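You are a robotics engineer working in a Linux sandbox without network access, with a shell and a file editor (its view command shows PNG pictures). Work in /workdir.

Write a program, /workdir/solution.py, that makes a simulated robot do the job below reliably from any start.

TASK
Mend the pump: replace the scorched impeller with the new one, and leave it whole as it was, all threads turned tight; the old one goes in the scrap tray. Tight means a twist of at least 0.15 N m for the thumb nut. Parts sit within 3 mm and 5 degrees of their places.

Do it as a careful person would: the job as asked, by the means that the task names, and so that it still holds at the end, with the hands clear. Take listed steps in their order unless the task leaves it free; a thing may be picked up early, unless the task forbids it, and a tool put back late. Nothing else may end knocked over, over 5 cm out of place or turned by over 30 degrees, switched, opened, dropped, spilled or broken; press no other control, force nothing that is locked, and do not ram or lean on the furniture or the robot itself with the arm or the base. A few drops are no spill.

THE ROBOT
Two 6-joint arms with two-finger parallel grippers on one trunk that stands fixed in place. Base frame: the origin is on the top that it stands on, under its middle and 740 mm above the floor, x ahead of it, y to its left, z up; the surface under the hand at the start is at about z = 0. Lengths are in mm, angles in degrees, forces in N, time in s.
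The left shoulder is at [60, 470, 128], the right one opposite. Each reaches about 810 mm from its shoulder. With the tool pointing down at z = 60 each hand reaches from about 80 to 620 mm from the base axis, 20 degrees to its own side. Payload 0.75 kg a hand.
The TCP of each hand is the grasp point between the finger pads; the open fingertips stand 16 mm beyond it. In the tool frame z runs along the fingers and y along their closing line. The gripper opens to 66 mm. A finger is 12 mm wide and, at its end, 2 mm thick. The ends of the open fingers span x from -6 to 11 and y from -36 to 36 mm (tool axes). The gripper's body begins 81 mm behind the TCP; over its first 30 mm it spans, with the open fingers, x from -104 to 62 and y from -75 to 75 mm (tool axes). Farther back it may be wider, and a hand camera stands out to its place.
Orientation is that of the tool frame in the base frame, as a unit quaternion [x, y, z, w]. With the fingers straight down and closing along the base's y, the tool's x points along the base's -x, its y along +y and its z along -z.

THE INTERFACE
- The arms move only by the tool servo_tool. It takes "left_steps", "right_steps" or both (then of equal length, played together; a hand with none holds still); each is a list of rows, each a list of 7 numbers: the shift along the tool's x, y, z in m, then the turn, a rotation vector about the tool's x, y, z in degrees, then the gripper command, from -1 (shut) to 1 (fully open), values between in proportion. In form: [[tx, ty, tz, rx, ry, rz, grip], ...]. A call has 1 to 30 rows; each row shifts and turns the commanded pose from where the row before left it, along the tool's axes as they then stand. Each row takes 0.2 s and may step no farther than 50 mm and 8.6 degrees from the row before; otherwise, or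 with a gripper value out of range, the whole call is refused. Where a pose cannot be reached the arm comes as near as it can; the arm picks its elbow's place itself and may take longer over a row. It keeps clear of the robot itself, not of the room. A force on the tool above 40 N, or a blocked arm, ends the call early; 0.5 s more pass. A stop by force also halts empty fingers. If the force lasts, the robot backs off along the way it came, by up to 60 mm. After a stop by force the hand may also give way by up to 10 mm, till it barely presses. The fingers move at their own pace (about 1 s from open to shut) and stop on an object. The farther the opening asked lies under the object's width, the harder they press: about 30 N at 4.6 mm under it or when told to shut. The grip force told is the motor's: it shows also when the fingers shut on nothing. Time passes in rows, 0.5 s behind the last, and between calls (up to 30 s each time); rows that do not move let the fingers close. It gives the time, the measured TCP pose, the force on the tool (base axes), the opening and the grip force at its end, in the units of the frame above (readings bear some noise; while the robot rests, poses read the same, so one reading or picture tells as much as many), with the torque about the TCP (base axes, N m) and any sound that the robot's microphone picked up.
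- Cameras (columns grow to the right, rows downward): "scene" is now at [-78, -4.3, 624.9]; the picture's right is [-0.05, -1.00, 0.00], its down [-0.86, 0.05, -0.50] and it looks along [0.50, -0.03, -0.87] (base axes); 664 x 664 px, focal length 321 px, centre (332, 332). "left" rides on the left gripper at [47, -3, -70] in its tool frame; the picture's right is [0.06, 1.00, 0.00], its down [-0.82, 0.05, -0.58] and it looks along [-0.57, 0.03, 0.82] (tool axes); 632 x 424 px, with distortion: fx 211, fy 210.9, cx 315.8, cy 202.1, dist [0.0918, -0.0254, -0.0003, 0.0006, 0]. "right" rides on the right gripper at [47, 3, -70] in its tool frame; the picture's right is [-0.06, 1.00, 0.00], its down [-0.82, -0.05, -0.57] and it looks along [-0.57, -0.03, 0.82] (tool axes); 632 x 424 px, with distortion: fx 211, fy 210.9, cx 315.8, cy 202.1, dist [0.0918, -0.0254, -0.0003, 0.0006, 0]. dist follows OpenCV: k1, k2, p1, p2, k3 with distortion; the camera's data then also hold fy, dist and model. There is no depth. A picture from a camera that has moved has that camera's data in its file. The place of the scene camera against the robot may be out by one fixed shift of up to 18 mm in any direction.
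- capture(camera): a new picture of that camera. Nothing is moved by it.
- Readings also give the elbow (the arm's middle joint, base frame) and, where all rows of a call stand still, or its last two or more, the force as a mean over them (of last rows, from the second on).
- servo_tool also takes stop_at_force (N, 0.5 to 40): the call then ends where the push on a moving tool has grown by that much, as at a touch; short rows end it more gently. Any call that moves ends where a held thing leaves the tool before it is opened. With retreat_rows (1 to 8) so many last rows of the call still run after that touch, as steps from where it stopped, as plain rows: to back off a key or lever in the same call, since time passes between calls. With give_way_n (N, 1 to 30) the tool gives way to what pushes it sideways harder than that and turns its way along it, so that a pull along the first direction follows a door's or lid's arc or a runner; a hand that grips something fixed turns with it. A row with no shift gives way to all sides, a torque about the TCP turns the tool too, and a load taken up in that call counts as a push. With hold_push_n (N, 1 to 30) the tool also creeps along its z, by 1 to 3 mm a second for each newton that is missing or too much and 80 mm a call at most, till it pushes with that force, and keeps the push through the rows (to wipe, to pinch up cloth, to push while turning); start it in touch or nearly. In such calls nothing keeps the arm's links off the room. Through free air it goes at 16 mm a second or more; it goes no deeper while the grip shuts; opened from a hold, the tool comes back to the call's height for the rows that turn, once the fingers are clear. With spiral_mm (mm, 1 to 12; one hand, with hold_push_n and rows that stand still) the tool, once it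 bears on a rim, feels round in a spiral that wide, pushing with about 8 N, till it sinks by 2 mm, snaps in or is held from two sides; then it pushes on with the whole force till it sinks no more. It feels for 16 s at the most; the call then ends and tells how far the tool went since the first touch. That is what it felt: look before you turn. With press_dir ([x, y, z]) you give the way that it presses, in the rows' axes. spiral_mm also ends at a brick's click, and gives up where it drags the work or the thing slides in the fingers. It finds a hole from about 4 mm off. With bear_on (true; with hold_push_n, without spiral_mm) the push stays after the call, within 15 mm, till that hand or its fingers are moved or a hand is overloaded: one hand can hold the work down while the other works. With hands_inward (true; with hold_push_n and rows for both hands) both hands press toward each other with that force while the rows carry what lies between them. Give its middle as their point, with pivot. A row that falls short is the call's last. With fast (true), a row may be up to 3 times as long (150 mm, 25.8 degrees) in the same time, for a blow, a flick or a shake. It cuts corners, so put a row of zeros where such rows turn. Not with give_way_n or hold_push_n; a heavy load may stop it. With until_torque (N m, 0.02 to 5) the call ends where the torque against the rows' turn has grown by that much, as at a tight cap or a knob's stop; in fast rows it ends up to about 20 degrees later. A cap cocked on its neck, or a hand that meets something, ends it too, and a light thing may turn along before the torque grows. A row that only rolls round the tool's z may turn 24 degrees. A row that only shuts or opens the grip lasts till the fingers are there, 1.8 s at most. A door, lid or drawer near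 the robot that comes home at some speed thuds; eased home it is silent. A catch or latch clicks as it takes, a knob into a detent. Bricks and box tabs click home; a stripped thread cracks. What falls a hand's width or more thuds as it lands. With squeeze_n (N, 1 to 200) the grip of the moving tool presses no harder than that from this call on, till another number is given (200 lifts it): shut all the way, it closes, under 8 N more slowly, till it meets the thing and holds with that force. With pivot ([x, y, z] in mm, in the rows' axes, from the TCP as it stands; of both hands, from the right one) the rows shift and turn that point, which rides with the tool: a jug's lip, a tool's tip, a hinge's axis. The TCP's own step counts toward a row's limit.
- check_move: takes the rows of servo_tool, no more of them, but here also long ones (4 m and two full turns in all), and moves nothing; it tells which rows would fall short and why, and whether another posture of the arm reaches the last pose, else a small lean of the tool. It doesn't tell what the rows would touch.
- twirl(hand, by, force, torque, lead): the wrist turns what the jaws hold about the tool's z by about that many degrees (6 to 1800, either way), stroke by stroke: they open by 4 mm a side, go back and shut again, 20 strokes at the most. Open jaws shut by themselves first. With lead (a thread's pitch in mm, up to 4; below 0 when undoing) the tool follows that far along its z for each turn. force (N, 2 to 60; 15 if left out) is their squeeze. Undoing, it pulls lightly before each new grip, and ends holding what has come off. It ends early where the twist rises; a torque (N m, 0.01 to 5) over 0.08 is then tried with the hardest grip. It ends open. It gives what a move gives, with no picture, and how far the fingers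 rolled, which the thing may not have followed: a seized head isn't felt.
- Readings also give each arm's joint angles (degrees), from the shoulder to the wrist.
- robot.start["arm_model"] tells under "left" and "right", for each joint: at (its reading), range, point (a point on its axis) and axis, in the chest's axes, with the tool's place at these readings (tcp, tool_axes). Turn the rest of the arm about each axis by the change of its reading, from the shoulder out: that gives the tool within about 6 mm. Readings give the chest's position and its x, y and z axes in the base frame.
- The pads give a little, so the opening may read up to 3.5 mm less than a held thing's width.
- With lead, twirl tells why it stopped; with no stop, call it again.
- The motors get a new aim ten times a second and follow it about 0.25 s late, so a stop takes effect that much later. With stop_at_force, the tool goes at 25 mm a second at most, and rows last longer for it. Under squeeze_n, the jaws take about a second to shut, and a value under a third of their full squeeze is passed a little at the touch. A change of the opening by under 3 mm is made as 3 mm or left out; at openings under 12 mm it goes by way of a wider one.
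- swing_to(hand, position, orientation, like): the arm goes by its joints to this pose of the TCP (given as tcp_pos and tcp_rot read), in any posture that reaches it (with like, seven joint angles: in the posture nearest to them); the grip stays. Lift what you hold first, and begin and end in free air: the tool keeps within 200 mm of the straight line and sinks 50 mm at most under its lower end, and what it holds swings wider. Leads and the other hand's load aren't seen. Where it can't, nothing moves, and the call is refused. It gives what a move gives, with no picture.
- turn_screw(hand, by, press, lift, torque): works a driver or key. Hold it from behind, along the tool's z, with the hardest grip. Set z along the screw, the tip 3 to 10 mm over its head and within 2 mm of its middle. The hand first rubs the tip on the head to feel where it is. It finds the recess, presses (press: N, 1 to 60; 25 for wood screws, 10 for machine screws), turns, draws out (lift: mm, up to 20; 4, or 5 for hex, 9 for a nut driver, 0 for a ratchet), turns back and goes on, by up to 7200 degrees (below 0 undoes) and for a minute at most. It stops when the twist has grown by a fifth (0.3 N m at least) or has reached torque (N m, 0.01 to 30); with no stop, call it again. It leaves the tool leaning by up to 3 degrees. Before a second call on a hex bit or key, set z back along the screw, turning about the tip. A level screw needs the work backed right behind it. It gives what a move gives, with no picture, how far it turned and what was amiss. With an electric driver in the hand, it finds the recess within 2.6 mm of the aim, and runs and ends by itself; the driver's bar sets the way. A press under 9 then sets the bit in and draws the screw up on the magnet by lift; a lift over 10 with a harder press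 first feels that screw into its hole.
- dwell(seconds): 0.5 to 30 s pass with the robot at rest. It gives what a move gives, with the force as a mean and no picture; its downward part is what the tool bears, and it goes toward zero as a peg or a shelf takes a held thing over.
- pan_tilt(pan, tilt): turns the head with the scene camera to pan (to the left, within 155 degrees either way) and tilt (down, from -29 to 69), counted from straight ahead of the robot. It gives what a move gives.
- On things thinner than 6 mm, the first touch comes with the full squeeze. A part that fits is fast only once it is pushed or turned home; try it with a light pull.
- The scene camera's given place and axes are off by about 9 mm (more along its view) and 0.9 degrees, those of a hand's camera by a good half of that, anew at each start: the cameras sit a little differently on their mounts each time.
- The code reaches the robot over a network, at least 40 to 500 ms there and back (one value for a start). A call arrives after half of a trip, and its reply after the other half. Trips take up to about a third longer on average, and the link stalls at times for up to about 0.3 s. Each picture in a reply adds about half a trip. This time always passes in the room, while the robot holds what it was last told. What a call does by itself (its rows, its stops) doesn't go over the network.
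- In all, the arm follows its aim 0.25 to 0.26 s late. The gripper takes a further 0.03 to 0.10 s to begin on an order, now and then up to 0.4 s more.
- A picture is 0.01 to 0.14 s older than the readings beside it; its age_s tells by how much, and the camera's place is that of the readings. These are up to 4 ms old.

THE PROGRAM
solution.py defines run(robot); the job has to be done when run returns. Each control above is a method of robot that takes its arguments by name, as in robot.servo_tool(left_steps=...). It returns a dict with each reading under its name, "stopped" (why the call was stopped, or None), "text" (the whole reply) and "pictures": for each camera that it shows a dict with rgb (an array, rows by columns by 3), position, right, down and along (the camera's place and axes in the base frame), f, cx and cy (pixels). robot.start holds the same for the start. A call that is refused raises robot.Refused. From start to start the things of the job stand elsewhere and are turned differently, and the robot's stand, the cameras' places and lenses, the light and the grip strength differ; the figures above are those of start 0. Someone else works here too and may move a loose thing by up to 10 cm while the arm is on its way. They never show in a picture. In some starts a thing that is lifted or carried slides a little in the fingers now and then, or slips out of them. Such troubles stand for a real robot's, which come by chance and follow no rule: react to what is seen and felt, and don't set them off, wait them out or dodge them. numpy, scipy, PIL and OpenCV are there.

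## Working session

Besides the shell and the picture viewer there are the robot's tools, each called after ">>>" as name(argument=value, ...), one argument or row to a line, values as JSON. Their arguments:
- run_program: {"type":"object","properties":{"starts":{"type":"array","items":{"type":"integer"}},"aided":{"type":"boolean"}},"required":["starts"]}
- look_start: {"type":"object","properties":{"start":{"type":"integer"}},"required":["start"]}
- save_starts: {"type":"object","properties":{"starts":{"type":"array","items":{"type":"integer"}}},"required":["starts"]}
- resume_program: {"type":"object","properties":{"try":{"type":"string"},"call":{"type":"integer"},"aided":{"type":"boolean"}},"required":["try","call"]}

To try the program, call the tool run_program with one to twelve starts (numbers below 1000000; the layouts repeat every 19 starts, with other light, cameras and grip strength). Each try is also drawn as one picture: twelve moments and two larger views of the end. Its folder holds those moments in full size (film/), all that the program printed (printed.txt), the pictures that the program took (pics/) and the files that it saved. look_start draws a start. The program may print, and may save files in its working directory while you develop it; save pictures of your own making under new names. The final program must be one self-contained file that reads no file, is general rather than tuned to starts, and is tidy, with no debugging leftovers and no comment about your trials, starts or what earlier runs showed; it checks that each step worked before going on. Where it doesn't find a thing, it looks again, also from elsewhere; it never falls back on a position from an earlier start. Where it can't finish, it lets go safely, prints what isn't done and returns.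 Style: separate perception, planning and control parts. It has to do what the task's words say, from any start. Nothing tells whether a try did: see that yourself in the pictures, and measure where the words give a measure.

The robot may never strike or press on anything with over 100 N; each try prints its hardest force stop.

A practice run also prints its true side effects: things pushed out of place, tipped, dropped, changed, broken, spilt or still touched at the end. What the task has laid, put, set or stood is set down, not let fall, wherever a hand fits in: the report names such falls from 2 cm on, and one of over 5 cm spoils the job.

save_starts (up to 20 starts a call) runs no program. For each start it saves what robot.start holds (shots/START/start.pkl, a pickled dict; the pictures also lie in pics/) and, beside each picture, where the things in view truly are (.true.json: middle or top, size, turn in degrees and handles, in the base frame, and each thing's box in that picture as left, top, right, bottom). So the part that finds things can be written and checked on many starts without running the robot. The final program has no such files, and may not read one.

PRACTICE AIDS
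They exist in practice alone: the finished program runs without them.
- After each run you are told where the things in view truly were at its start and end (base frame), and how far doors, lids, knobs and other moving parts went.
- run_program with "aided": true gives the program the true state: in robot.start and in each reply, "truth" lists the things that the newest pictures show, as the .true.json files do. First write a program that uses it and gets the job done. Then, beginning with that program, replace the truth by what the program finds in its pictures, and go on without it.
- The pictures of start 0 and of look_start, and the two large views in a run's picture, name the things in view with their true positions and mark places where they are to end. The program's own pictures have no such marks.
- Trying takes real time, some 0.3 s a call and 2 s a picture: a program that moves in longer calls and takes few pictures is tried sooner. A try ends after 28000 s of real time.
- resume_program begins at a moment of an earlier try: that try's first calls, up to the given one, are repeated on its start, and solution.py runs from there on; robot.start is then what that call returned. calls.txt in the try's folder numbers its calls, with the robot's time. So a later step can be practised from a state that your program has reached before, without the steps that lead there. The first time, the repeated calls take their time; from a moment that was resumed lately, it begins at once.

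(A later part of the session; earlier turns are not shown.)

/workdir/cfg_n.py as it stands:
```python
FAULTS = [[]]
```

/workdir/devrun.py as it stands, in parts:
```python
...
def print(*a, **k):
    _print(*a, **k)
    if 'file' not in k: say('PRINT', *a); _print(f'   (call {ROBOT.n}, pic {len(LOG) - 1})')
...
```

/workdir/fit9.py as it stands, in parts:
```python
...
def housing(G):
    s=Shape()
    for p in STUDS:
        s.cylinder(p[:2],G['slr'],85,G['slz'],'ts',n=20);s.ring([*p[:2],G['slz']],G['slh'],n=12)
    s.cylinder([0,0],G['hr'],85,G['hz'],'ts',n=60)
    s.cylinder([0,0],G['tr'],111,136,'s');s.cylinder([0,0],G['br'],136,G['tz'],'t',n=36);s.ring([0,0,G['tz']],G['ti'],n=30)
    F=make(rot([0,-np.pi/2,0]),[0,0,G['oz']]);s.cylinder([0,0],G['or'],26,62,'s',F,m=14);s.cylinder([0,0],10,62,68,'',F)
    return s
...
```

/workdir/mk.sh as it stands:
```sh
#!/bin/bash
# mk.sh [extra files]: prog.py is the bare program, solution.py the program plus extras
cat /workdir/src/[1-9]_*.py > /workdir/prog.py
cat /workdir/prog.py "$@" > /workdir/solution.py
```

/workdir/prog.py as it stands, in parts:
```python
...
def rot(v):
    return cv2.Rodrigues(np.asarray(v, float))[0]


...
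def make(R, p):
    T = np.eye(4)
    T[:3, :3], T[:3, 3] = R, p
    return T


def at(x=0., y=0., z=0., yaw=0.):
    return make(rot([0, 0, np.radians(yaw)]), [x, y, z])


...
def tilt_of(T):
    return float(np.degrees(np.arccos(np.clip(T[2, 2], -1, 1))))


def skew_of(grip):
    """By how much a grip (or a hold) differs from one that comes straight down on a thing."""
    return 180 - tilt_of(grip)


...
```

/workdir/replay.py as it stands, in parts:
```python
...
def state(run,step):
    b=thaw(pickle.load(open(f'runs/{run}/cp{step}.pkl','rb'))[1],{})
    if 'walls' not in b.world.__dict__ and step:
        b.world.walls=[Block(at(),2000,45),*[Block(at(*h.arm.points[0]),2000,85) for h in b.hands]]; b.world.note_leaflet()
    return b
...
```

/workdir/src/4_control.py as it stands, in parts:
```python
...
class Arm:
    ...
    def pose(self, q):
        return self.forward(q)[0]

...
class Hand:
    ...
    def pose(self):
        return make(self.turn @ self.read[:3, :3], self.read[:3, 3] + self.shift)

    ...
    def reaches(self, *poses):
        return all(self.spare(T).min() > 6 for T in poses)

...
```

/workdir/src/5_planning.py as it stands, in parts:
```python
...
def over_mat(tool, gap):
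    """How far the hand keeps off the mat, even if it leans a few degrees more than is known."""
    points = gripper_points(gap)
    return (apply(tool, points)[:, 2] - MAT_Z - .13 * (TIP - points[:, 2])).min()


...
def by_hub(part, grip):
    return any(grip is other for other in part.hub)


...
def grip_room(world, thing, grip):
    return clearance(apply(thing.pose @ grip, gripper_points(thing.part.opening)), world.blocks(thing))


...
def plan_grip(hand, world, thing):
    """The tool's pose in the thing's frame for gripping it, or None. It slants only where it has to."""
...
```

```bash
cd /workdir && cat > t62.py <<'E'
from replay import *
import time
b=state('064_start140',6); w=b.world
w.new.pose=make(rot(np.radians([-48.94,-.56,110.33])),[324.01,129.05,25.08]); print(w.housing.pose[:3,3],tilt_of(w.new.pose))
for h in b.hands:
    t=time.time(); g=plan_grip(h,w,w.new); print(h.side,None if g is None else (by_hub(w.new.part,g),grip_room(w,w.new,g)),time.time()-t)
    print([(round(over_mat(w.new.pose@g,30)),round(grip_room(w,w.new,g)),h.reaches(w.new.pose@g)) for g in w.new.part.hub])
b=state('064_start143',6); w=b.world; w.new.pose=at(425,-51,11,120)
for n in range(4):
    w.new.hub_grips=n; g=plan_grip(b.hands[1],w,w.new); print(n,by_hub(w.new.part,g),skew_of(g),grip_room(w,w.new,g))
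E
python t62.py
```

```text
[372.6 178.8  11.6] 41.2686401777303
left None 0.6310138702392578
[(14, -7, False), (11, 11, False), (16, -7, False), (11, 11, False)]
right None 0.6367321014404297
[(14, -7, False), (11, 11, False), (16, -7, False), (11, 11, False)]
0 False 0.0 10.265317272882854
1 False 0.0 10.265317272882854
2 False 0.0 10.265317272882854
3 False 0.0 10.265317272882854
```

```bash
cd /workdir && cat > cfg_r.py <<'E'
LAST, TRIES, LEAVE = 99, 10, False
RESUME = [('064_start136', 4, 5, ('over', 4, 17, 56)), ('064_start123', 4, 5, ('over', 4, -9, 57)), ('064_start143', 6, 7, ('over', 6, -28, -2))]
E
./mk.sh devrun.py cfg_r.py xinj.py cfg_n.py
```

```text
(no output)
```

>>> resume_program(
  try="064_start136",
  call=191,
  aided=true,
)

```text
start 136: the program ran to its end; ended at 611 s after 129 calls; force stops 0; side effects: none; picture: runs/065_start136/film.png
truly, at the start (base frame, mm): pump housing middle [273.0, -130.0, 113.0], turned -90.0 degrees; new impeller middle [158.0, -56.0, 13.0], turned -51.0 degrees; thumb nut middle [327.0, -130.0, 118.0], turned -90.0 degrees; thumb nut middle [259.0, -86.0, 118.0], turned -90.0 degrees; thumb nut middle [259.0, -173.0, 118.0], turned -90.0 degrees; pump scrap top [281.0, -345.0, 15.0], turned -90.0 degrees; scrap tray middle [281.0, -345.0, 25.0], turned -90.0 degrees; pump leaflet middle [611.0, -400.0, 133.0], turned -90.0 degrees; pump motor middle [280.0, -130.0, 67.0], turned -90.0 degrees; pump job board middle [341.0, -130.0, 17.0], turned -90.0 degrees
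truly, at the end (base frame, mm): pump housing middle [396.0, -17.0, 39.0], turned -149.0 degrees; new impeller middle [158.0, -56.0, 9.0], turned -51.0 degrees; thumb nut middle [416.0, -190.0, 18.0], turned 177.0 degrees; thumb nut middle [376.0, -251.0, 18.0], turned 148.0 degrees; thumb nut middle [448.0, -133.0, 18.0], turned -176.0 degrees; scorched impeller middle [279.0, -130.0, 98.0], turned -90.0 degrees; pump scrap top [281.0, -345.0, 15.0], turned -90.0 degrees; pump job board middle [341.0, -130.0, 17.0], turned -90.0 degrees; pump motor middle [280.0, -130.0, 67.0], turned -90.0 degrees; scrap tray middle [281.0, -345.0, 25.0], turned -90.0 degrees; pump leaflet middle [611.0, -400.0, 133.0], turned -90.0 degrees
RESUMING 064_start136 4
4 take off the housing call 191 | the housing slipped out of the fingers; trying again
   (call 221, pic 3)
DONE 610.4 195
   (call 320, pic 29)
```

>>> resume_program(
  try="064_start123",
  call=233,
  aided=true,
)

```text
start 123: the program ran to its end; ended at 778 s after 109 calls; force stops 0; side effects: none; picture: runs/066_start123/film.png
truly, at the start (base frame, mm): pump housing middle [273.0, 20.0, 113.0], turned -90.0 degrees; new impeller middle [170.0, -21.0, 15.0], turned -163.0 degrees; thumb nut middle [327.0, 20.0, 118.0], turned -90.0 degrees; thumb nut middle [259.0, 64.0, 118.0], turned -90.0 degrees; thumb nut middle [259.0, -23.0, 118.0], turned -90.0 degrees; scorched impeller middle [279.0, 20.0, 98.0], turned -90.0 degrees; pump scrap top [281.0, -195.0, 15.0], turned -90.0 degrees; scrap tray middle [281.0, -195.0, 25.0], turned -90.0 degrees; pump motor middle [280.0, 20.0, 67.0], turned -90.0 degrees; pump job board middle [341.0, 20.0, 17.0], turned -90.0 degrees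; pump leaflet middle [618.0, -232.0, 133.0], turned -89.0 degrees
truly, at the end (base frame, mm): pump housing middle [382.0, 180.0, 39.0], turned 60.0 degrees; new impeller middle [170.0, -21.0, 15.0], turned -163.0 degrees; thumb nut middle [425.0, 58.0, 18.0], turned -144.0 degrees; thumb nut middle [262.0, 226.0, 18.0], turned -149.0 degrees; thumb nut middle [289.0, 284.0, 18.0], turned 39.0 degrees; scorched impeller middle [279.0, 21.0, 98.0], turned -89.0 degrees; pump scrap top [281.0, -195.0, 15.0], turned -90.0 degrees; pump job board middle [341.0, 20.0, 17.0], turned -90.0 degrees; pump motor middle [280.0, 21.0, 67.0], turned -89.0 degrees; scrap tray middle [281.0, -195.0, 25.0], turned -90.0 degrees; pump leaflet middle [618.0, -232.0, 133.0], turned -89.0 degrees
RESUMING 064_start123 4
4 take off the housing call 233 | the housing slipped out of the fingers; trying again
   (call 271, pic 3)
the housing does not stay put; trying again
   (call 307, pic 19)
DONE 778.0 346
   (call 342, pic 27)
```

```bash
cd /workdir; cat mk.sh; wc -l src/*.py; cat cfg_f.py; cat xinj.py | head -100
```

```text
#!/bin/bash
# mk.sh [extra files]: prog.py is the bare program, solution.py the program plus extras
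cat /workdir/src/[1-9]_*.py > /workdir/prog.py
cat /workdir/prog.py "$@" > /workdir/solution.py
  156 src/1_geometry.py
  281 src/2_models.py
  367 src/3_perception.py
  268 src/4_control.py
  392 src/5_planning.py
  732 src/6_job.py
 2196 total
_rng = np.random.default_rng(11)
def _spot(lo, hi):
    r, a = _rng.uniform(lo, hi), _rng.uniform(0, 2 * np.pi)
    return round(r * np.cos(a)), round(r * np.sin(a))
FAULTS = [[('over', 4, *_spot(25, 75)), ('over', 5, *_spot(10, 60)), ('over', 6, *_spot(10, 60))] for _ in range(12)]
LAST, LEAVE, TRIES = 8, False, 10
# ---- fault injection: each process takes the next job of the list
import os
def take_ticket():
    for i in range(100):
        try: os.close(os.open(f'/workdir/inj/{i}', os.O_CREAT | os.O_EXCL)); return i
        except FileExistsError: pass
STEP = [0]
_attempt = Repair.attempt
def attempt(self, step, *a, **k):
    STEP[0] = [i for i, s in enumerate(self.steps()) if s[1] == step and (len(s) < 3 or s[2] is a[0])][0]
    if FAULT[0] is None: FAULT[0] = list(FAULTS[take_ticket() % len(FAULTS)]); _print('FAULT', FAULT[0])
    for f in list(FAULT[0]):
        if f[0] == 'belief' and f[1] == STEP[0]:
            FAULT[0].remove(f); w = self.world; say('INJECT', f)
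            if f[2] == 'pump': w.pump = shifted(w.pump, [*f[3], 0])
            else: t = w.nuts[int(f[2])] if f[2] in '012' else getattr(w, f[2]); t.pose = shifted(t.pose, [*f[3], 0])
    return _attempt(self, step, *a, **k)
Repair.attempt = attempt
FAULT = [None]
_travel = Bench.travel
def travel(self, hand, goal, *ignored):
    for f in FAULT[0] or []:
        if f[0] == 'drop' and f[1] == STEP[0] and hand.load:
            FAULT[0].remove(f); way = plan_way(hand, goal, self.world.blocks(hand.load, *ignored))
            hand.follow(way[:max(1, int(len(way) * f[2]))]); say('INJECT', f, hand.load_pose[:3, 3])
            self_gap = hand.gap; load, hand.load = hand.load, None; hand.grip(self_gap + 5); hand.load = load; hand.grip(0)
    return _travel(self, hand, goal, *ignored)
Bench.travel = travel
_travel2 = Bench.travel
def travel(self, hand, goal, *ignored):
    for f in FAULT[0] or []:
        if f[0] == 'over' and f[1] == STEP[0] and hand.load:
            FAULT[0].remove(f); w = self.world; blocks = w.blocks(hand.load)
            spot = apply(w.pump, [f[2], f[3], 0]); lp = hand.load_pose
            T = shifted(hand.pose, [*(spot - lp[:3, 3])[:2], 0])
            T = raised(T, lift_needed(apply(T, hand_points(hand)), blocks))
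            if not hand.reaches(T): say('INJECT unreachable'); break
            _travel2(self, hand, T); say('INJECT', f, hand.load_pose[:3, 3])
            gap = hand.gap; load, hand.load = hand.load, None; hand.grip(gap + 5)
            d = (goal[:3, 3] - T[:3, 3]) * [1, 1, 0]; T = shifted(T, 25 * unit(d + 1e-6))
            hand.move(raised(T, max(12, lift_needed(apply(T, hand_points(hand)), blocks))))
            hand.load = load; hand.grip(0)
    return _travel2(self, hand, goal, *ignored)
Bench.travel = travel
```

```bash
cd /workdir; cat src/1_geometry.py src/2_models.py
```

```text
"""Mends the pump.

The three thumb nuts and the housing come off and are parked on the mat, the scorched impeller goes
into the scrap tray, the new one is pushed onto the shaft, and housing and nuts go back on.

The scene camera tells roughly where things are. For all close work, edge models of the parts are
fitted to the hand camera's pictures, and the pump is the reference that corrects the arms' readings.
Lengths are in mm and angles in degrees; a pose is a 4 x 4 matrix.
"""
import contextlib
import itertools
from dataclasses import dataclass, field
from typing import NamedTuple

import cv2
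import numpy as np
from scipy.spatial import cKDTree
from scipy.spatial.transform import Rotation


class Trouble(Exception):
    """The job cannot be finished."""


class Mishap(Trouble):
    """A step went wrong, but may be tried again."""


class Slip(Mishap):
    """A thing has left the fingers."""

    def __init__(self, thing):
        super().__init__(f'the {thing.part.name} slipped out of the fingers')
        self.thing = thing


class Askew(Mishap):
    """A thing is in the fingers, but it is not made out how."""

    def __init__(self, hand):
        super().__init__(f'the {hand.load.part.name} is not made out in the fingers')
        self.hand = hand


class PumpLost(Mishap):
    """The pump is not seen where it stood."""


# ======================================================================================== geometry

def rot(v):
    return cv2.Rodrigues(np.asarray(v, float))[0]


def rotvec(R):
    return Rotation.from_matrix(R).as_rotvec()


def make(R, p):
    T = np.eye(4)
    T[:3, :3], T[:3, 3] = R, p
    return T


def at(x=0., y=0., z=0., yaw=0.):
    return make(rot([0, 0, np.radians(yaw)]), [x, y, z])


def inv(T):
    return make(T[:3, :3].T, -T[:3, :3].T @ T[:3, 3])


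def apply(T, points):
    return np.asarray(points) @ T[:3, :3].T + T[:3, 3]


def unit(v):
    return np.asarray(v, float) / np.linalg.norm(v, axis=-1, keepdims=True)


def beyond(values, limit):
    """By how much each value exceeds the limit, either way."""
    return values - np.clip(values, -limit, limit)


def shifted(T, d):
    return make(T[:3, :3], T[:3, 3] + d)


def raised(T, height):
    return shifted(T, [0, 0, height])


def backed(T, distance):
    """The tool drawn back along its fingers."""
    return T @ at(z=-distance)


def pitched(angle):
    return make(rot([0, np.radians(angle), 0]), 0)


def nudged(T, x, centre):
    """T shifted by x[:3] and turned about centre by x[3:] (radians), all in its own frame."""
    R = rot(x[3:])
    return T @ make(R, centre - R @ centre + x[:3])


def offset(A, B):
    """The shift and the turn that lead from pose A to pose B, in the outer frame's axes."""
    return np.r_[B[:3, 3] - A[:3, 3], np.degrees(rotvec(B[:3, :3] @ A[:3, :3].T))]


def within(error, tolerance):
    """Whether an offset keeps to a tolerance: sideways, in height, in tilt and in yaw."""
    sizes = np.hypot(*error[:2]), abs(error[2]), np.hypot(*error[3:5]), abs(error[5])
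    return bool(np.all(np.less(sizes, tolerance)))


def apart(A, B):
    return float(np.hypot(*(A[:2, 3] - B[:2, 3])))


def yaw_of(T):
    return float(np.degrees(np.arctan2(T[1, 0] - T[0, 1], T[0, 0] + T[1, 1])))


def tilt_of(T):
    return float(np.degrees(np.arccos(np.clip(T[2, 2], -1, 1))))


def skew_of(grip):
    """By how much a grip (or a hold) differs from one that comes straight down on a thing."""
    return 180 - tilt_of(grip)


def upright(T):
    return at(*T[:3, 3], yaw_of(T))


def between(A, B, step, turn):
    """Poses on the straight way from A to B, at most step mm and turn degrees apart."""
    r, d = rotvec(A[:3, :3].T @ B[:3, :3]), B[:3, 3] - A[:3, 3]
    n = int(np.ceil(max(np.linalg.norm(d) / step, np.degrees(np.linalg.norm(r)) / turn, 1)))
    return [make(A[:3, :3] @ rot(r * i / n), A[:3, 3] + d * i / n) for i in range(1, n + 1)]


def circle(radius, n, span=(0, 360)):
    a = np.radians(span[0] + (span[1] - span[0]) * (np.arange(n) + .5) / n)
    return radius * np.column_stack([np.cos(a), np.sin(a), 0 * a])


def rectangle(x, y, half_x, half_y):
    return np.array([[-1, -1], [1, -1], [1, 1], [-1, 1]]) * [half_x, half_y] + [x, y]


# ============================================================================= models of the things

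class Shape:
    """A rigid thing: convex solids, which hide what lies behind them, and the edges to look for.

    Of a solid, the edges named are looked for: t for top, b for bottom, s for a cylinder's sides
    and o for its outline, which runs along the top on the far side and along the bottom on the near side.
    """

    def __init__(self):
        self.cylinders, self.prisms, self.hulls, self.flanks = [], [], [], []
        self.points, self.tangents, self.backs = np.zeros((3, 0, 3))

    def _add_edges(self, points, tangents, backs):
        """An edge counts only for an eye on the side that its back points to."""
        self.points = np.vstack([self.points, points])
        self.tangents = np.vstack([self.tangents, tangents])
        self.backs = np.vstack([self.backs, backs])

    def _add_rim(self, points, tangents, drop):
        """A counter-clockwise edge, or the outline of a wall that drops from it."""
        inward = np.cross([0, 0, drop], tangents)
        self._add_edges(points, tangents, inward)
        if drop:
            self._add_edges(points - [0, 0, drop], tangents, -inward)

    def ring(self, centre, radius, n, span=(0, 360), drop=0):
        spokes = circle(1, n, span)
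        self._add_rim(centre + radius * spokes, np.cross([0, 0, 1], spokes), drop)

    def sole(self, xy, radius, n):
        """A ring on the underside, which counts only from below."""
        spokes = circle(1, n)
        self._add_edges([*xy, 0] + radius * spokes, np.cross([0, 0, 1], spokes), np.tile([0, 0, -1], (n, 1)))

    def line(self, a, b, n, drop=0):
        way = np.subtract(b, a)
        self._add_rim(a + np.outer((np.arange(n) + .5) / n, way), np.tile(unit(way), (n, 1)), drop)

    def cylinder(self, xy, radius, z0, z1, edges='', n=20, n_side=6):
        self.cylinders.append((inv(at(*xy)), radius, z0, z1))
        self.hulls.append(np.vstack([circle(radius, 16) + [*xy, z] for z in (z0, z1)]))
        for edge, z, drop in (('t', z1, 0), ('b', z0, 0), ('o', z1, z1 - z0)):
            if edge in edges:
                self.ring([*xy, z], radius, n, drop=drop)
        if 's' in edges:
            self.flanks.append((at(*xy), radius, np.linspace(z0, z1, n_side + 2)[1:-1]))

    def prism(self, corners, z0, z1, edges='', n=20):
        """The corners run counter-clockwise."""
        a = np.array(corners, float)
        b = np.roll(a, -1, 0)
        normals = unit(np.cross(np.column_stack([b - a, np.zeros(len(a))]), [0, 0, 1]))
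        self.prisms.append((np.vstack([normals, [0, 0, 1], [0, 0, -1]]),
                            np.r_[(normals[:, :2] * a).sum(1), z1, -z0]))
        self.hulls.append(np.array([[*p, z] for p in a for z in (z0, z1)]))
        if 't' in edges:
            for p, q in zip(a, b):
                self.line([*p, z1], [*q, z1], n)

    def join(self, other, T, edges=True):
        R = T[:3, :3]
        self.cylinders += [(F @ inv(T), *size) for F, *size in other.cylinders]
        self.prisms += [(N @ R.T, d + N @ R.T @ T[:3, 3]) for N, d in other.prisms]
        self.hulls += [apply(T, hull) for hull in other.hulls]
        if edges:
            self.flanks += [(T @ F, *size) for F, *size in other.flanks]
            self._add_edges(apply(T, other.points), other.tangents @ R.T, other.backs @ R.T)
        return self

    def hides(self, points, eye, skin=.25):
        """Which of the points lie behind a solid, seen from the eye."""
        hidden = np.zeros(len(points), bool)
        for F, radius, z0, z1 in self.cylinders:
            p = apply(F, points)
            d = apply(F, eye) - p + 1e-9
            a, b = (d[:, :2] ** 2).sum(1), (p[:, :2] * d[:, :2]).sum(1)
            square = b * b - a * ((p[:, :2] ** 2).sum(1) - (radius - skin) ** 2)
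            root = np.sqrt(np.maximum(square, 0))
            s0, s1 = (z0 + skin - p[:, 2]) / d[:, 2], (z1 - skin - p[:, 2]) / d[:, 2]
            enter = np.maximum(np.maximum((-b - root) / a, np.minimum(s0, s1)), 0)
            leave = np.minimum(np.minimum((-b + root) / a, np.maximum(s0, s1)), 1)
            hidden |= (square > 0) & (enter < leave)
        for N, d in self.prisms:
            rate = (eye - points) @ N.T + 1e-9
            s = (d - skin - points @ N.T) / rate
            enter = np.maximum(np.where(rate < 0, s, 0).max(1), 0)
            hidden |= enter < np.minimum(np.where(rate > 0, s, 1).min(1), 1)
        return hidden

    def edges(self, eye):
        """Points and tangents of the edges in sight from the eye."""
        counted = ((eye - self.points) * self.backs).sum(1) >= 0
        points, tangents = [self.points[counted]], [self.tangents[counted]]
        for F, radius, heights in self.flanks:
            x, y, _ = apply(inv(F), eye)
            spread = np.arccos(radius / max(np.hypot(x, y), radius))
            for a in np.arctan2(y, x) + np.array([spread, -spread]):
                points.append(apply(F, [[radius * np.cos(a), radius * np.sin(a), z] for z in heights]))
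                tangents.append(np.tile(F[:3, 2], (len(heights), 1)))
        points, tangents = np.vstack(points), np.vstack(tangents)
        seen = ~self.hides(points, eye)
        return points[seen], tangents[seen]


MAT_Z = 11.             # the top of the green mat, on which everything stands
TIP = 16.               # the fingertips lie this far beyond the TCP
PAD = np.array([3.5, 0, TIP - 4.5])     # between the ends of the pads, in the tool's frame
STUD_ANGLES = (0, 115, -115)
STUDS = [48 * np.array([np.cos(a), np.sin(a)]) for a in np.radians(STUD_ANGLES)]
STUD_TOP = 123.
THREAD_LENGTH = 4.8     # a nut this far over its seat is off the thread


def motor_shape():
    """The motor on its plate. The origin lies on the table, under the shaft."""
    s, thickness, lobe, body = Shape(), 6, 8.8, 35.9
    s.prism(rectangle(0, 0, 54.5, 69.35), MAT_Z, 24.4, 't', n=24)
    s.prism(rectangle(0, 0, 24, 30), 20, 55)
    s.prism(rectangle(0, -44, 20, 16), 20, 58)
    corners = []
    for i in range(3):
        a, b, c = (STUDS[k % 3] for k in (i - 1, i, i + 1))
        normals = [unit([d[1], -d[0]]) for d in (b - a, c - b)]
        first, last = (np.degrees(np.arctan2(n[1], n[0])) for n in normals)
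        s.ring([*b, 85], lobe, 8, (first, first + (last - first) % 360), thickness)
        for stretch in ((0, .22), (.78, 1)):
            s.line(*([*(b + (c - b) * t + lobe * normals[1]), 85] for t in stretch), 7, thickness)
        s.ring([0, 0, 85], body, 9, (last - 18, last + 18), thickness)
        corners += [b + lobe * n for n in (normals[0], unit(sum(normals)), normals[1])]
        s.cylinder(b, 2.44, 85, 119, 's', n_side=10)
        s.cylinder(b, 1.47, 119, STUD_TOP, 't', n=8)
    s.prism(corners, 85 - thickness, 85)
    s.cylinder([0, 0], body, 85 - thickness, 85)
    s.cylinder([0, 0], 27.75, 85, 88.26, 't', n=44)
    return s


def housing_shape():
    s = Shape()
    for stud, angle in zip(STUDS, STUD_ANGLES):
        s.cylinder(stud, 7.56, 0, 26.2, 'ts')
        s.ring([*stud, 26.2], 3.08, 12)
        s.sole(stud, 7.56, 20)
        s.prism(apply(at(yaw=angle), np.pad(rectangle(36, 0, 6, 2), ((0, 0), (0, 1))))[:, :2], 0, 24)
    s.cylinder([0, 0], 32.6, 0, 3, 'b', n=60)
    s.sole([0, 0], 28.3, 50)
    s.cylinder([0, 0], 31, 3, 26.4, 'ts', n=60)
    s.cylinder([0, 0], 12.77, 26, 51, 's')
    s.cylinder([0, 0], 12.98, 51, 56.24, 't', n=36)
    s.ring([0, 0, 56.24], 9.83, 30)
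    outlet = Shape()
    outlet.cylinder([0, 0], 9.49, 26, 62, 's', n_side=14)
    outlet.cylinder([0, 0], 10, 62, 68)
    return s.join(outlet, make(rot([0, -np.pi / 2, 0]), [0, 0, 12.75]))


def nut_shape():
    s = Shape()
    s.cylinder([0, 0], 11.37, 4.3, 14, 'tbs', n=36, n_side=3)
    s.cylinder([0, 0], 7, 0, 4.3, 'bs', n=22, n_side=2)
    for z in (0, 14):
        s.ring([0, 0, z], 2.7, 12)
    return s


def impeller_shape():
    s, vane = Shape(), Shape()
    s.cylinder([0, 0], 22.03, 0, 2.5, 'o', n=48)
    s.sole([0, 0], 22.03, 48)
    s.sole([0, 0], 3.2, 12)
    s.cylinder([0, 0], 7.4, 0, 15.8, 't', n=24)
    s.cylinder([0, 0], 6.31, 0, 17, 't')
    vane.prism(rectangle(13.72, 0, 7.72, 1.2), 0, 11.9)
    for y in (-1.2, 1.2):
        vane.line([8, y, 11.9], [20.5, y, 11.9], 6)
    for yaw in range(0, 360, 90):
        s.join(vane, at(yaw=yaw))
    return s


def tray_shape():
    s = Shape()
    for k in (1, -1):
        s.line([-50, 47.5 * k, 28], [50, 47.5 * k, 28], 20)
        s.line([60 * k, -38, 28], [60 * k, 38, 28], 16)
    s.hulls.append(np.array([[*p, 28] for p in rectangle(0, 0, 60, 47.5)]))
    return s


def finger_shape(gap):
    """The fingers as the hand camera sees them, in the tool's frame."""
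    s = Shape()
    corners = np.array([[8.42, 2.06, TIP], [8.42, -.1, TIP], [-1.34, -.1, TIP],
                        [-17.82, 4.56, -30], [13.76, 13.14, -10]]) + [0, gap / 2, 0]
    for side in (1, -1):
        c = corners * [1, side, 1]
        s.line(c[1], c[2], 6)
        s.line(c[0], c[4], 20)
        s.line(c[2], c[3], 30)
        s.hulls.append(c)
    return s


def grips_about(middle, yaws=range(0, 360, 15), pitches=(*range(-150, 151, 10), 180)):
    """Poses of the tool with the middle between the ends of its pads. At a pitch of 180 it comes from above."""
    return [middle @ at(yaw=yaw) @ pitched(pitch) @ at(*-PAD) for yaw in yaws for pitch in pitches]


def lug_grips(stud, angle):
    """Grips on a lug of the housing, from outside."""
    lug, pitches = at(*stud, 13, angle), np.arange(0, 131, 10)
    return grips_about(lug, [0], -pitches) + grips_about(lug, [180], pitches)


@dataclass(frozen=True, eq=False)
class Part:
    """A kind of loose thing. Its frame lies in the middle of its foot, z up."""
    name: str
    shape: Shape
    colour: str
    radius: float
    height: float
    middle: float           # the height of what the cameras mostly see of it
    area: float             # of what they see, in square mm
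    symmetry: int           # it looks the same after a turn by this angle
    plumb: float            # a measured lean below this angle is put down to noise
    yaws: tuple = ()        # of the tool, when it grips the part from above
    fuss: float = 0         # how much it matters that the tool has the first of these
    hold: float = 0         # the height of the fingertips in that grip
    handles: tuple = ()     # for each place where it can be gripped at a slant, those grips
    hub: tuple = ()         # grips on its hub, for which the fingers need no room around it
    gaps: tuple = ()        # the gaps at which the fingers stop on it, the usual one first
    opening: float = 0      # their gap around it
    entry: float = 0        # it first meets the pump this far over its seat
    falls: tuple = ()       # the tilts at which it may lie after a fall, each with a turn about its axis

    @property
    def centre(self):
        return np.array([0, 0, self.middle])

    @property
    def hull(self):
        return np.vstack(self.shape.hulls)

    def laid(self, T, level=MAT_Z):
        """T raised or lowered till the part lies on the level."""
        return raised(T, level - apply(T, self.hull)[:, 2].min())

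    def stood(self, T):
        """T made upright about the part's centre."""
        return at(*(apply(T, self.centre) - self.centre), yaw_of(T))


NUT = Part('thumb nut', nut_shape(), 'brass', 11.4, 14, 11, 480, 15, 11,
           yaws=tuple(range(0, 360, 15)), hold=4.8, gaps=(21.3, 12.6), opening=32, entry=12,
           handles=(grips_about(at(z=8.8)),
                    grips_about(at(z=7) @ pitched(90) @ at(yaw=90), (0, 180), range(0, 360, 10))),
           falls=((90, 0), (180, 0)))
NUT_FLIP = at(z=18.3) @ pitched(180)    # turns a nut over, leaving its knurled part in place
HOUSING = Part('housing', housing_shape(), 'white', 62, 56, 26, 4500, 360, 0,
               yaws=(0, 25, -25), fuss=400, hold=30, gaps=(23.8, 13.4), opening=42, entry=38,
               handles=(grips_about(at(z=38), pitches=(*range(110, 151, 10), 180, *range(210, 251, 10))),
                        *map(lug_grips, STUDS, STUD_ANGLES)),
               falls=((180, 0), *((tilt, way * spin) for way in (1, -1)
                                  for tilt, spin in ((141, 142), (145, 112), (124, 57), (90, 57), (90, 133)))))
NEW_IMPELLER, OLD_IMPELLER = (
    Part(name, impeller_shape(), colour, 22, 17, 6, 1500, 90, 5,
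         yaws=(0, 90, 180, 270), fuss=300, hold=1.5, gaps=(42.3, 14.5), opening=52, entry=14,
         handles=(grips_about(at(z=5.5)),), hub=grips_about(at(z=16), range(45, 360, 90), [180]),
         falls=((92, 0), (122, 45), (153, 45), (162, 0), (180, 0)))
    for name, colour in (('new impeller', 'blue'), ('scorched impeller', 'brown')))
TRAY = Part('scrap tray', tray_shape(), 'red', 70, 28, 20, 11400, 180, 20)
TRAY_FLOOR = 4.

MOTOR = motor_shape()
MOTOR_CENTRE = np.array([0, 0, 100.])
IMPELLER_SEAT, HOUSING_SEAT = at(z=89.3), at(z=85)
NUT_SEATS = [at(*stud, 111, angle) for stud, angle in zip(STUDS, STUD_ANGLES)]
```

```bash
cd /workdir; cat src/3_perception.py
```

```text
# ====================================================================================== perception

MAT_TINT = np.array([.75, 1, .89])      # the mat's colour in white light
COLOURS = {
    'green': lambda r, g, b: (r < .88 * g) & (b < 1.03 * g) & (g > 20),
    'blue': lambda r, g, b: (b > 1.25 * g) & (b > 1.6 * r) & (b > 30),
    'red': lambda r, g, b: (r > 1.35 * g) & (b > .82 * g) & (r > 30),
    'brown': lambda r, g, b: (r > 1.33 * g) & (r < 2.2 * g) & (b > .55 * g) & (b < .84 * g) & (r > 25),
    'brass': lambda r, g, b: (r > .98 * g) & (r + 1.3 * b < 2.17 * g) & (b < np.where(g > 200, .72, .57) * g)
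                             & (r > 25),
    'white': lambda r, g, b: (abs(b - g) < .12 * g) & (abs(r - g) < .11 * g) & (g > 100),
    'wood': lambda r, g, b: (r > .9 * g) & (r > 1.1 * b) & (r > 50),
}


def balanced(image):
    """The picture without its colour cast and, if it is dim, brightened. The mat gives both away."""
    pixels = image[::4, ::4].reshape(-1, 3)
    r, g, b = pixels.T
    light = max(float(np.percentile(g, 90)), 10)
    mat = pixels[(r < .85 * g) & (b < 1.03 * g) & (g > min(30, light / 4))]
    if len(mat) < 200:
        return image * max(1, 110 / light)
    gain = max(1, 70 / np.median(mat[:, 1]))
    return image * (gain * MAT_TINT / np.median(mat / mat[:, 1:2], 0)).astype(np.float32)


class View:
    """A picture with its lens, the camera's pose, and a mask of the pixels to leave out."""

    def __init__(self, picture):
        self.image = balanced(cv2.GaussianBlur(picture['rgb'].astype(np.float32), (0, 0), .6))
        self.focal = np.array([picture['f'], picture.get('fy', picture['f'])])
        self.centre = np.array([picture['cx'], picture['cy']])
        self.dist = np.array(picture.get('dist', np.zeros(5)), float)
        axes = np.column_stack([picture['right'], picture['down'], picture['along']])
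        self.pose = make(Rotation.from_matrix(axes).as_matrix(), picture['position'])
        self.hidden = np.zeros(self.image.shape[:2], np.uint8)
        self._edge_maps = None

    @property
    def eye(self):
        return self.pose[:3, 3]

    def depth(self, points):
        return (np.asarray(points) - self.eye) @ self.pose[:3, 2]

    def looks_down_on(self, T):
        return unit(self.eye - T[:3, 3])[2] > .45

    def project(self, points):
        p = apply(inv(self.pose), points)
        x, y = np.clip(p[..., :2].T / np.maximum(p[..., 2], 1), -1.9, 1.9)
        k1, k2, p1, p2, k3 = self.dist
        r2 = x * x + y * y
        s = np.minimum(r2, 3.2)
        k = 1 + s * (k1 + s * (k2 + s * k3))
        u = x * k + 2 * p1 * x * y + p2 * (r2 + 2 * x * x)
        v = y * k + p1 * (r2 + 2 * y * y) + 2 * p2 * x * y
        return np.stack([u, v], -1) * self.focal + self.centre

    def rays(self, pixels):
        K = np.array([[self.focal[0], 0, self.centre[0]], [0, self.focal[1], self.centre[1]], [0, 0, 1]])
        xy = cv2.undistortPoints(np.asarray(pixels, float).reshape(-1, 1, 2), K, self.dist)[:, 0]
        return unit(np.column_stack([xy, np.ones(len(xy))])) @ self.pose[:3, :3].T

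    def on_level(self, pixels, z):
        """Where the pixels' rays meet the level z."""
        rays = self.rays(pixels)
        return self.eye + rays * ((z - self.eye[2]) / np.minimum(rays[:, 2], -.05))[:, None]

    def shows(self, pixels, margin=3):
        size = np.array(self.hidden.shape[::-1])
        inside = ((pixels > margin) & (pixels < size - 1 - margin)).all(1)
        u, v = np.where(inside[:, None], np.rint(pixels), 0).astype(int).T
        return inside & (self.hidden[v, u] == 0)

    def sample(self, pixels):
        u, v = np.moveaxis(np.asarray(pixels, np.float32), -1, 0).copy()
        return cv2.remap(self.image, u, v, cv2.INTER_LINEAR, borderMode=cv2.BORDER_REPLICATE)

    def mask(self, colour):
        return (COLOURS[colour](*np.moveaxis(self.image, -1, 0)) & (self.hidden == 0)).astype(np.uint8)

    def _hide(self, polygon):
        polygon = [np.rint(polygon).astype(np.int32)]
        cv2.fillPoly(self.hidden, polygon, 1)
        cv2.polylines(self.hidden, polygon, True, 1, 4)

    def hide(self, shape, T):
        for hull in shape.hulls:
            self._hide(cv2.convexHull(self.project(apply(T, hull)).astype(np.float32))[:, 0])

    def hide_fingers(self, tool, gap):
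        for corners in finger_shape(gap).hulls:
            p = self.project(apply(tool, corners))
            self._hide([*p[:3], p[2] + 600 * unit(p[3] - p[2]), p[0] + 600 * unit(p[4] - p[0])])

    def edge_maps(self, bins=8):
        """For each direction, how clearly an edge with that normal passes near each pixel."""
        if self._edge_maps is None:
            gx, gy = (cv2.Sobel(self.image, cv2.CV_32F, *d, scale=1 / 8) for d in ((1, 0), (0, 1)))
            xx, yy, xy = (gx * gx).sum(2), (gy * gy).sum(2), (gx * gy).sum(2)
            strength, angle = (xx + yy) / (xx + yy + 100), np.arctan2(2 * xy, xx - yy)
            self._edge_maps = []
            for k in range(bins):
                m = strength * np.maximum(np.cos(angle - 2 * np.pi * k / bins), 0) ** 2
                m = cv2.dilate(m.astype(np.float32), np.ones((2, 2), np.uint8))
                m = cv2.GaussianBlur(m, (0, 0), 1)
                self._edge_maps.append(m - .7 * cv2.blur(m, (15, 15)))
        return self._edge_maps


class Fit(NamedTuple):
    pose: np.ndarray = None
    share: float = 0    # of the model's edge points that lie on edges of the picture
    count: int = 0

    def holds(self, share, count=12):
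        return self.share >= share and self.count >= count


def best_of(fits):
    return max(fits, key=lambda fit: fit.share * fit.count / (fit.count + 10), default=Fit())


def outline(view, shape, T):
    """The shape's edge points that the view shows, with their pixels and their normals there."""
    points, tangents = shape.edges(apply(inv(T), view.eye))
    pixels = view.project(apply(T, points))
    along = view.project(apply(T, points + .1 * tangents)) - pixels
    keep = view.shows(pixels) & (np.hypot(*along.T) > .02) & (view.depth(apply(T, points)) > 10)
    return points[keep], pixels[keep], unit(along[keep])[:, ::-1] * [-1, 1]


def edges_near(view, pixels, normals, reach, count=3, floor=5.):
    """Offsets and strengths of the sharpest changes of colour along each normal."""
    s = np.arange(-reach - 1, reach + 1.01, .5)
    line = pixels[:, None] + s[None, :, None] * normals[:, None]
    along = (normals[:, ::-1] * [1, -1])[:, None]
    strip = sum(view.sample(line + k * along) for k in (-1, 0, 1)) / 3
    slope = np.linalg.norm(strip[:, 2:] - strip[:, :-2], axis=2)
    before, here, after = slope[:, :-2], slope[:, 1:-1], slope[:, 2:]
    peaks = np.where((here >= before) & (here > after) & (here > floor), here, 0)
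    offsets = s[2:-2] + .25 * (before - after) / np.minimum(before - 2 * here + after, -1e-6)
    best = np.argsort(-peaks, 1)[:, :count]
    strengths = np.take_along_axis(peaks, best, 1)
    return np.where(strengths > 0, np.take_along_axis(offsets, best, 1), 1e3), strengths


def fit_edges(sights, T, centre, spread, reaches=(5, 3, 2, 1.5), prior=None):
    """Moves pose T till the edges of each (view, shape) lie on those of the picture.

    spread tells how far off the prior (T if left out) may be: sideways, in height, tilt and yaw.
    reaches tells how many pixels around each edge are searched, round by round.
    """
    prior = T if prior is None else prior
    side, height, tilt, yaw = spread
    stiffness = 1 / np.r_[side, side, height, np.radians([tilt, tilt, yaw])] ** 2
    for reach in reaches:
        seen = [(view, *outline(view, shape, T)) for view, shape in sights]
        seen = [sight for sight in seen if len(sight[1])]
        if sum(len(sight[1]) for sight in seen) < 8:
            return Fit(T)
        pixels, normals = (np.vstack([sight[k] for sight in seen]) for k in (2, 3))
        offsets, strengths = map(np.vstack, zip(*[edges_near(v, p, n, reach) for v, _, p, n in seen]))

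        def across(pose):
            moved = np.vstack([view.project(apply(pose, points)) for view, points, *_ in seen])
            return ((moved - pixels) * normals).sum(1)

        J = np.column_stack([across(nudged(T, d, centre)) / d.sum() for d in np.diag([.05] * 3 + [1e-3] * 3)])
        for width in np.geomspace(reach * .6, max(.45, reach * .15), 6):
            gaps = offsets - across(T)[:, None]
            scores = strengths / (strengths + 15) / (1 + (gaps / width) ** 2) ** 2
            chosen = np.arange(len(gaps)), scores.argmax(1)
            miss, weight = gaps[chosen], scores[chosen] / width ** 2
            back = inv(T) @ prior
            pull = np.r_[apply(back, centre) - centre, rotvec(back[:3, :3])]
            step = np.linalg.solve(J.T @ (J * weight[:, None]) + np.diag(stiffness),
                                   J.T @ (weight * miss) + stiffness * pull)
            T = nudged(T, step, centre)
    hits = abs(miss) < .8
    return Fit(T, float(hits.mean()), int(hits.sum()))


def slide(view, shape, poses, centre, radius, keep=4):
    """Slides each pose's outline over the picture by up to radius pixels; gives the best poses."""
    maps = [np.pad(m, radius) for m in view.edge_maps()]
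    size, found = 2 * radius + 1, []
    for T in poses:
        _, pixels, normals = outline(view, shape, T)
        if len(pixels) < 8:
            continue
        bins = np.rint(np.arctan2(normals[:, 1], normals[:, 0]) / np.pi * len(maps)).astype(int) % len(maps)
        score = sum(maps[k][v:v + size, u:u + size] for (u, v), k in zip(np.rint(pixels).astype(int), bins))
        dv, du = np.unravel_index(score.argmax(), score.shape)
        middle = apply(T, centre)
        ray = view.rays(view.project(middle) + [du - radius, dv - radius])[0]
        moved = view.eye + ray * view.depth(middle) / view.depth(view.eye + ray)
        found.append((score.max() / (len(pixels) + 10), shifted(T, moved - middle)))
    return [T for _, T in sorted(found, key=lambda item: -item[0])[:keep]]


def along_sight(view, T, centre, distances):
    ray = unit(apply(T, centre) - view.eye)
    return [shifted(T, ray * d) for d in distances]


def colour_places(view, part, level=MAT_Z):
    """Poses for the part, upright on the level, wherever a patch of its colour has a likely size."""
    mask = cv2.morphologyEx(view.mask(part.colour), cv2.MORPH_CLOSE, np.ones((3, 3), np.uint8))
    places = []
    for contour in cv2.findContours(mask, cv2.RETR_EXTERNAL, cv2.CHAIN_APPROX_NONE)[0]:
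        if len(contour) < 8:
            continue
        rim = view.on_level(contour[:, 0], level + part.middle)[:, :2].astype(np.float32)
        middle, (length, width), yaw = cv2.minAreaRect(rim)
        if length < width:
            length, width, yaw = width, length, yaw + 90
        if .2 < cv2.contourArea(rim) / part.area < 3 and length < 4 * min(width, part.radius):
            places.append(at(*middle, level, yaw))
    return places


def find_mat(view):
    """The pose and the half sizes of the green mat; its x axis points away from the robot."""
    contours = cv2.findContours(view.mask('green'), cv2.RETR_EXTERNAL, cv2.CHAIN_APPROX_NONE)[0]
    if not contours:
        return None
    rim = view.on_level(max(contours, key=cv2.contourArea)[:, 0], MAT_Z)
    middle, size, yaw = cv2.minAreaRect(rim[:, :2].astype(np.float32))
    quarters = round(yaw / 90)
    half = np.roll(size, quarters) / 2
    return (at(*middle, MAT_Z, yaw - 90 * quarters), half) if half.min() > 100 else None


def find_pump(view, shape, is_on_mat):
    """The whole pump in a picture from afar, found by its white housing."""
    fits = []
    for place in colour_places(view, HOUSING):
        top = view.on_level(view.project(apply(place, HOUSING.centre)), HOUSING_SEAT[2, 3] + HOUSING.middle)[0]
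        if is_on_mat(top):
            turns = [T for yaw in range(0, 360, 10)
                     for T in along_sight(view, at(*top[:2], 0, yaw), MOTOR_CENTRE, (-25, 0, 25))]
            fits += [fit_edges([(view, shape)], T, MOTOR_CENTRE, (20, 20, 1, 10), (3, 3, 2, 2, 1.5))
                     for T in slide(view, shape, turns, MOTOR_CENTRE, 12, keep=12)]
    return best_of(fits)


def find_pump_near(view, shape, pose):
    """The pump, whole or not, in a picture from afar, up to two hands' widths from a pose."""
    turns = [pose @ at(x, y, 0, yaw) for x in (-60, 60) for y in (-60, 60) for yaw in range(-48, 49, 8)]
    return best_of(fit_edges([(view, shape)], T, MOTOR_CENTRE, (10, 10, 1, 10), (3, 2, 1.5))
                   for T in slide(view, shape, [pose, *turns], MOTOR_CENTRE, 40, keep=10))


def track_pump(view, shape, pose, leeway=0):
    """The pump near a known pose. With leeway, it is searched for that many pixels around."""
    if not leeway:
        return fit_edges([(view, shape)], pose, MOTOR_CENTRE, (3, 3, .8, 1.5), (6, 4, 2, 1.5))
    turns = [T @ at(yaw=yaw) for T in along_sight(view, pose, MOTOR_CENTRE, range(-24, 25, 8))
             for yaw in (-9, -4.5, 0, 4.5, 9)]
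    return best_of(fit_edges([(view, shape)], T, MOTOR_CENTRE, (30, 30, 10, 20), (6, 4, 2, 1.5))
                   for T in slide(view, shape, turns, MOTOR_CENTRE, leeway))


def rightly_turned(view, shape, pose):
    """From afar the pump looks much the same after a third of a turn. Gives the turn that fits a close view best."""
    fit = best_of(track_pump(view, shape, pose @ at(yaw=yaw), 30) for yaw in (0, 120, -120))
    return at(*pose[:3, 3], yaw_of(fit.pose)) if fit.holds(.5, 30) else pose


def track_part(view, part, pose, spread, leeway=0):
    """A part near a known pose. With leeway, it is also searched for that many pixels around."""
    seeds = [pose]
    if leeway:
        seeds += slide(view, part.shape, along_sight(view, pose, part.centre, (-6, 0, 6)), part.centre, leeway, 2)
    return best_of(fit_edges([(view, part.shape)], T, part.centre, spread) for T in seeds)


def levelled(view, part, fit):
    """The fit made upright, unless the part clearly leans."""
    if fit.count and tilt_of(fit.pose) < part.plumb:
        return track_part(view, part, part.stood(fit.pose), (5, 5, .3, 5))
    return fit


def fallen_poses(view, part, place):
    """The ways in which the part may lie after a fall, on the level of the place and in the line of sight to it."""
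    pixel, poses = view.project(apply(place, part.centre)), []
    for (tilt, spin), yaw in itertools.product(part.falls, range(0, 360, 15)):
        T = part.laid(at(yaw=yaw) @ pitched(tilt) @ at(yaw=spin), place[2, 3])
        middle = apply(T, part.centre)
        poses.append(shifted(T, view.on_level(pixel, middle[2])[0] - middle))
    return poses


def which_way_up(view, pose):
    """The fit of a nut that stands on one of its faces. Upside down, its boss shows as a ring on top."""
    fit = track_part(view, NUT, NUT.stood(pose if tilt_of(pose) < 90 else pose @ NUT_FLIP), (10, 10, 1, 15))
    boss = Shape()
    boss.ring([0, 0, NUT.height], 7, 32)
    _, pixels, normals = outline(view, boss, fit.pose)
    if len(pixels) < 8:
        return fit
    strengths = edges_near(view, pixels, normals, 2 * view.focal[0] / view.depth(pose[:3, 3]), floor=0)[1][:, 0]
    if np.percentile(strengths, 75) > 2.5 + .04 * np.median(view.sample(pixels[None]).sum(2)):
        return track_part(view, NUT, fit.pose @ NUT_FLIP, (10, 10, 1, 15))
    return fit


def find_part(view, part, place):
    """A part near a place, however it lies. It is taken to stand upright unless another pose fits clearly better."""
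    def best_fit(poses, tilt, keep):
        return best_of(fit_edges([(view, part.shape)], T, part.centre, (10, 10, tilt, 15), (6, 5, 4, 3, 2, 1.5))
                       for T in slide(view, part.shape, poses, part.centre, 30, keep))

    places = along_sight(view, place, part.centre, (-6, 2, 10))
    best = best_fit([T @ at(yaw=yaw) for T in places for yaw in range(0, part.symmetry, 6)], 1, 6)
    if part is not NUT and best.count and not best.holds(.82):
        turns = [at(yaw=yaw_of(inv(place) @ best.pose) + yaw) for yaw in (-12, -6, 0, 6, 12)]
        leans = np.vstack([circle(np.radians(angle), n) for angle, n in ((3, 4), (8, 6), (16, 8), (28, 10))])
        leaning = best_fit([nudged(T @ turn, np.r_[0, 0, 0, lean], part.centre)
                            for T in places[:2] for turn in turns for lean in leans], 12, 6)
        if leaning.count and leaning.count > best.count * (1 + tilt_of(leaning.pose) / 100):
            best = leaning
    if not best.holds(.92):
        fallen = best_fit(fallen_poses(view, part, place), 8, 16)
        if fallen.count:
            spun = [fallen.pose @ at(yaw=spin) for spin in range(0, part.symmetry, 5)]
            fallen = best_of([fallen, best_fit(spun, 8, 4)])
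        if fallen.count * fallen.share > 1.15 * best.count * best.share:
            best = fallen
    if part is NUT and best.count and abs(tilt_of(best.pose) - 90) > 45:
        return which_way_up(view, best.pose)
    return levelled(view, part, best)


def colour_share(view, part, pose):
    """How much of the part's outline, as far as it is in sight, is filled with its colour."""
    inside = np.zeros_like(view.hidden)
    for hull in part.shape.hulls:
        cv2.fillConvexPoly(inside, cv2.convexHull(np.rint(view.project(apply(pose, hull))).astype(np.int32)), 1)
    inside &= view.hidden == 0
    return (inside & view.mask(part.colour)).sum() / max(inside.sum(), 1)


def convinces(view, part, fit):
    """A very good fit needs no help from the part's colour, which shadow and glare may spoil."""
    return (fit.holds(.8, 45) or fit.holds(.7, 160)
            or fit.holds(.55, 20) and colour_share(view, part, fit.pose) > .25)


def clutter(view):
    """Points of the mat's level where the picture shows wood: pegs, rails and the bench."""
    return view.on_level(np.argwhere(view.mask('wood'))[:, ::-1], MAT_Z)[:, :2]


def find_fingers(sights):
    """Where the fingers truly are, in the frame of the tool as read; sights are (view, gap)."""
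    sights = [(view, finger_shape(gap)) for view, gap in sights]
    (view, shape), tips, told = sights[-1], np.array([0, 0, 10.]), np.eye(4)
    seeds = slide(view, shape, along_sight(view, told, tips, range(-16, 21, 2)), tips, 35)
    return best_of(fit_edges(sights, T, view.eye, (6, 6, .4, .4), (4, 3, 2), told) for T in seeds)
```

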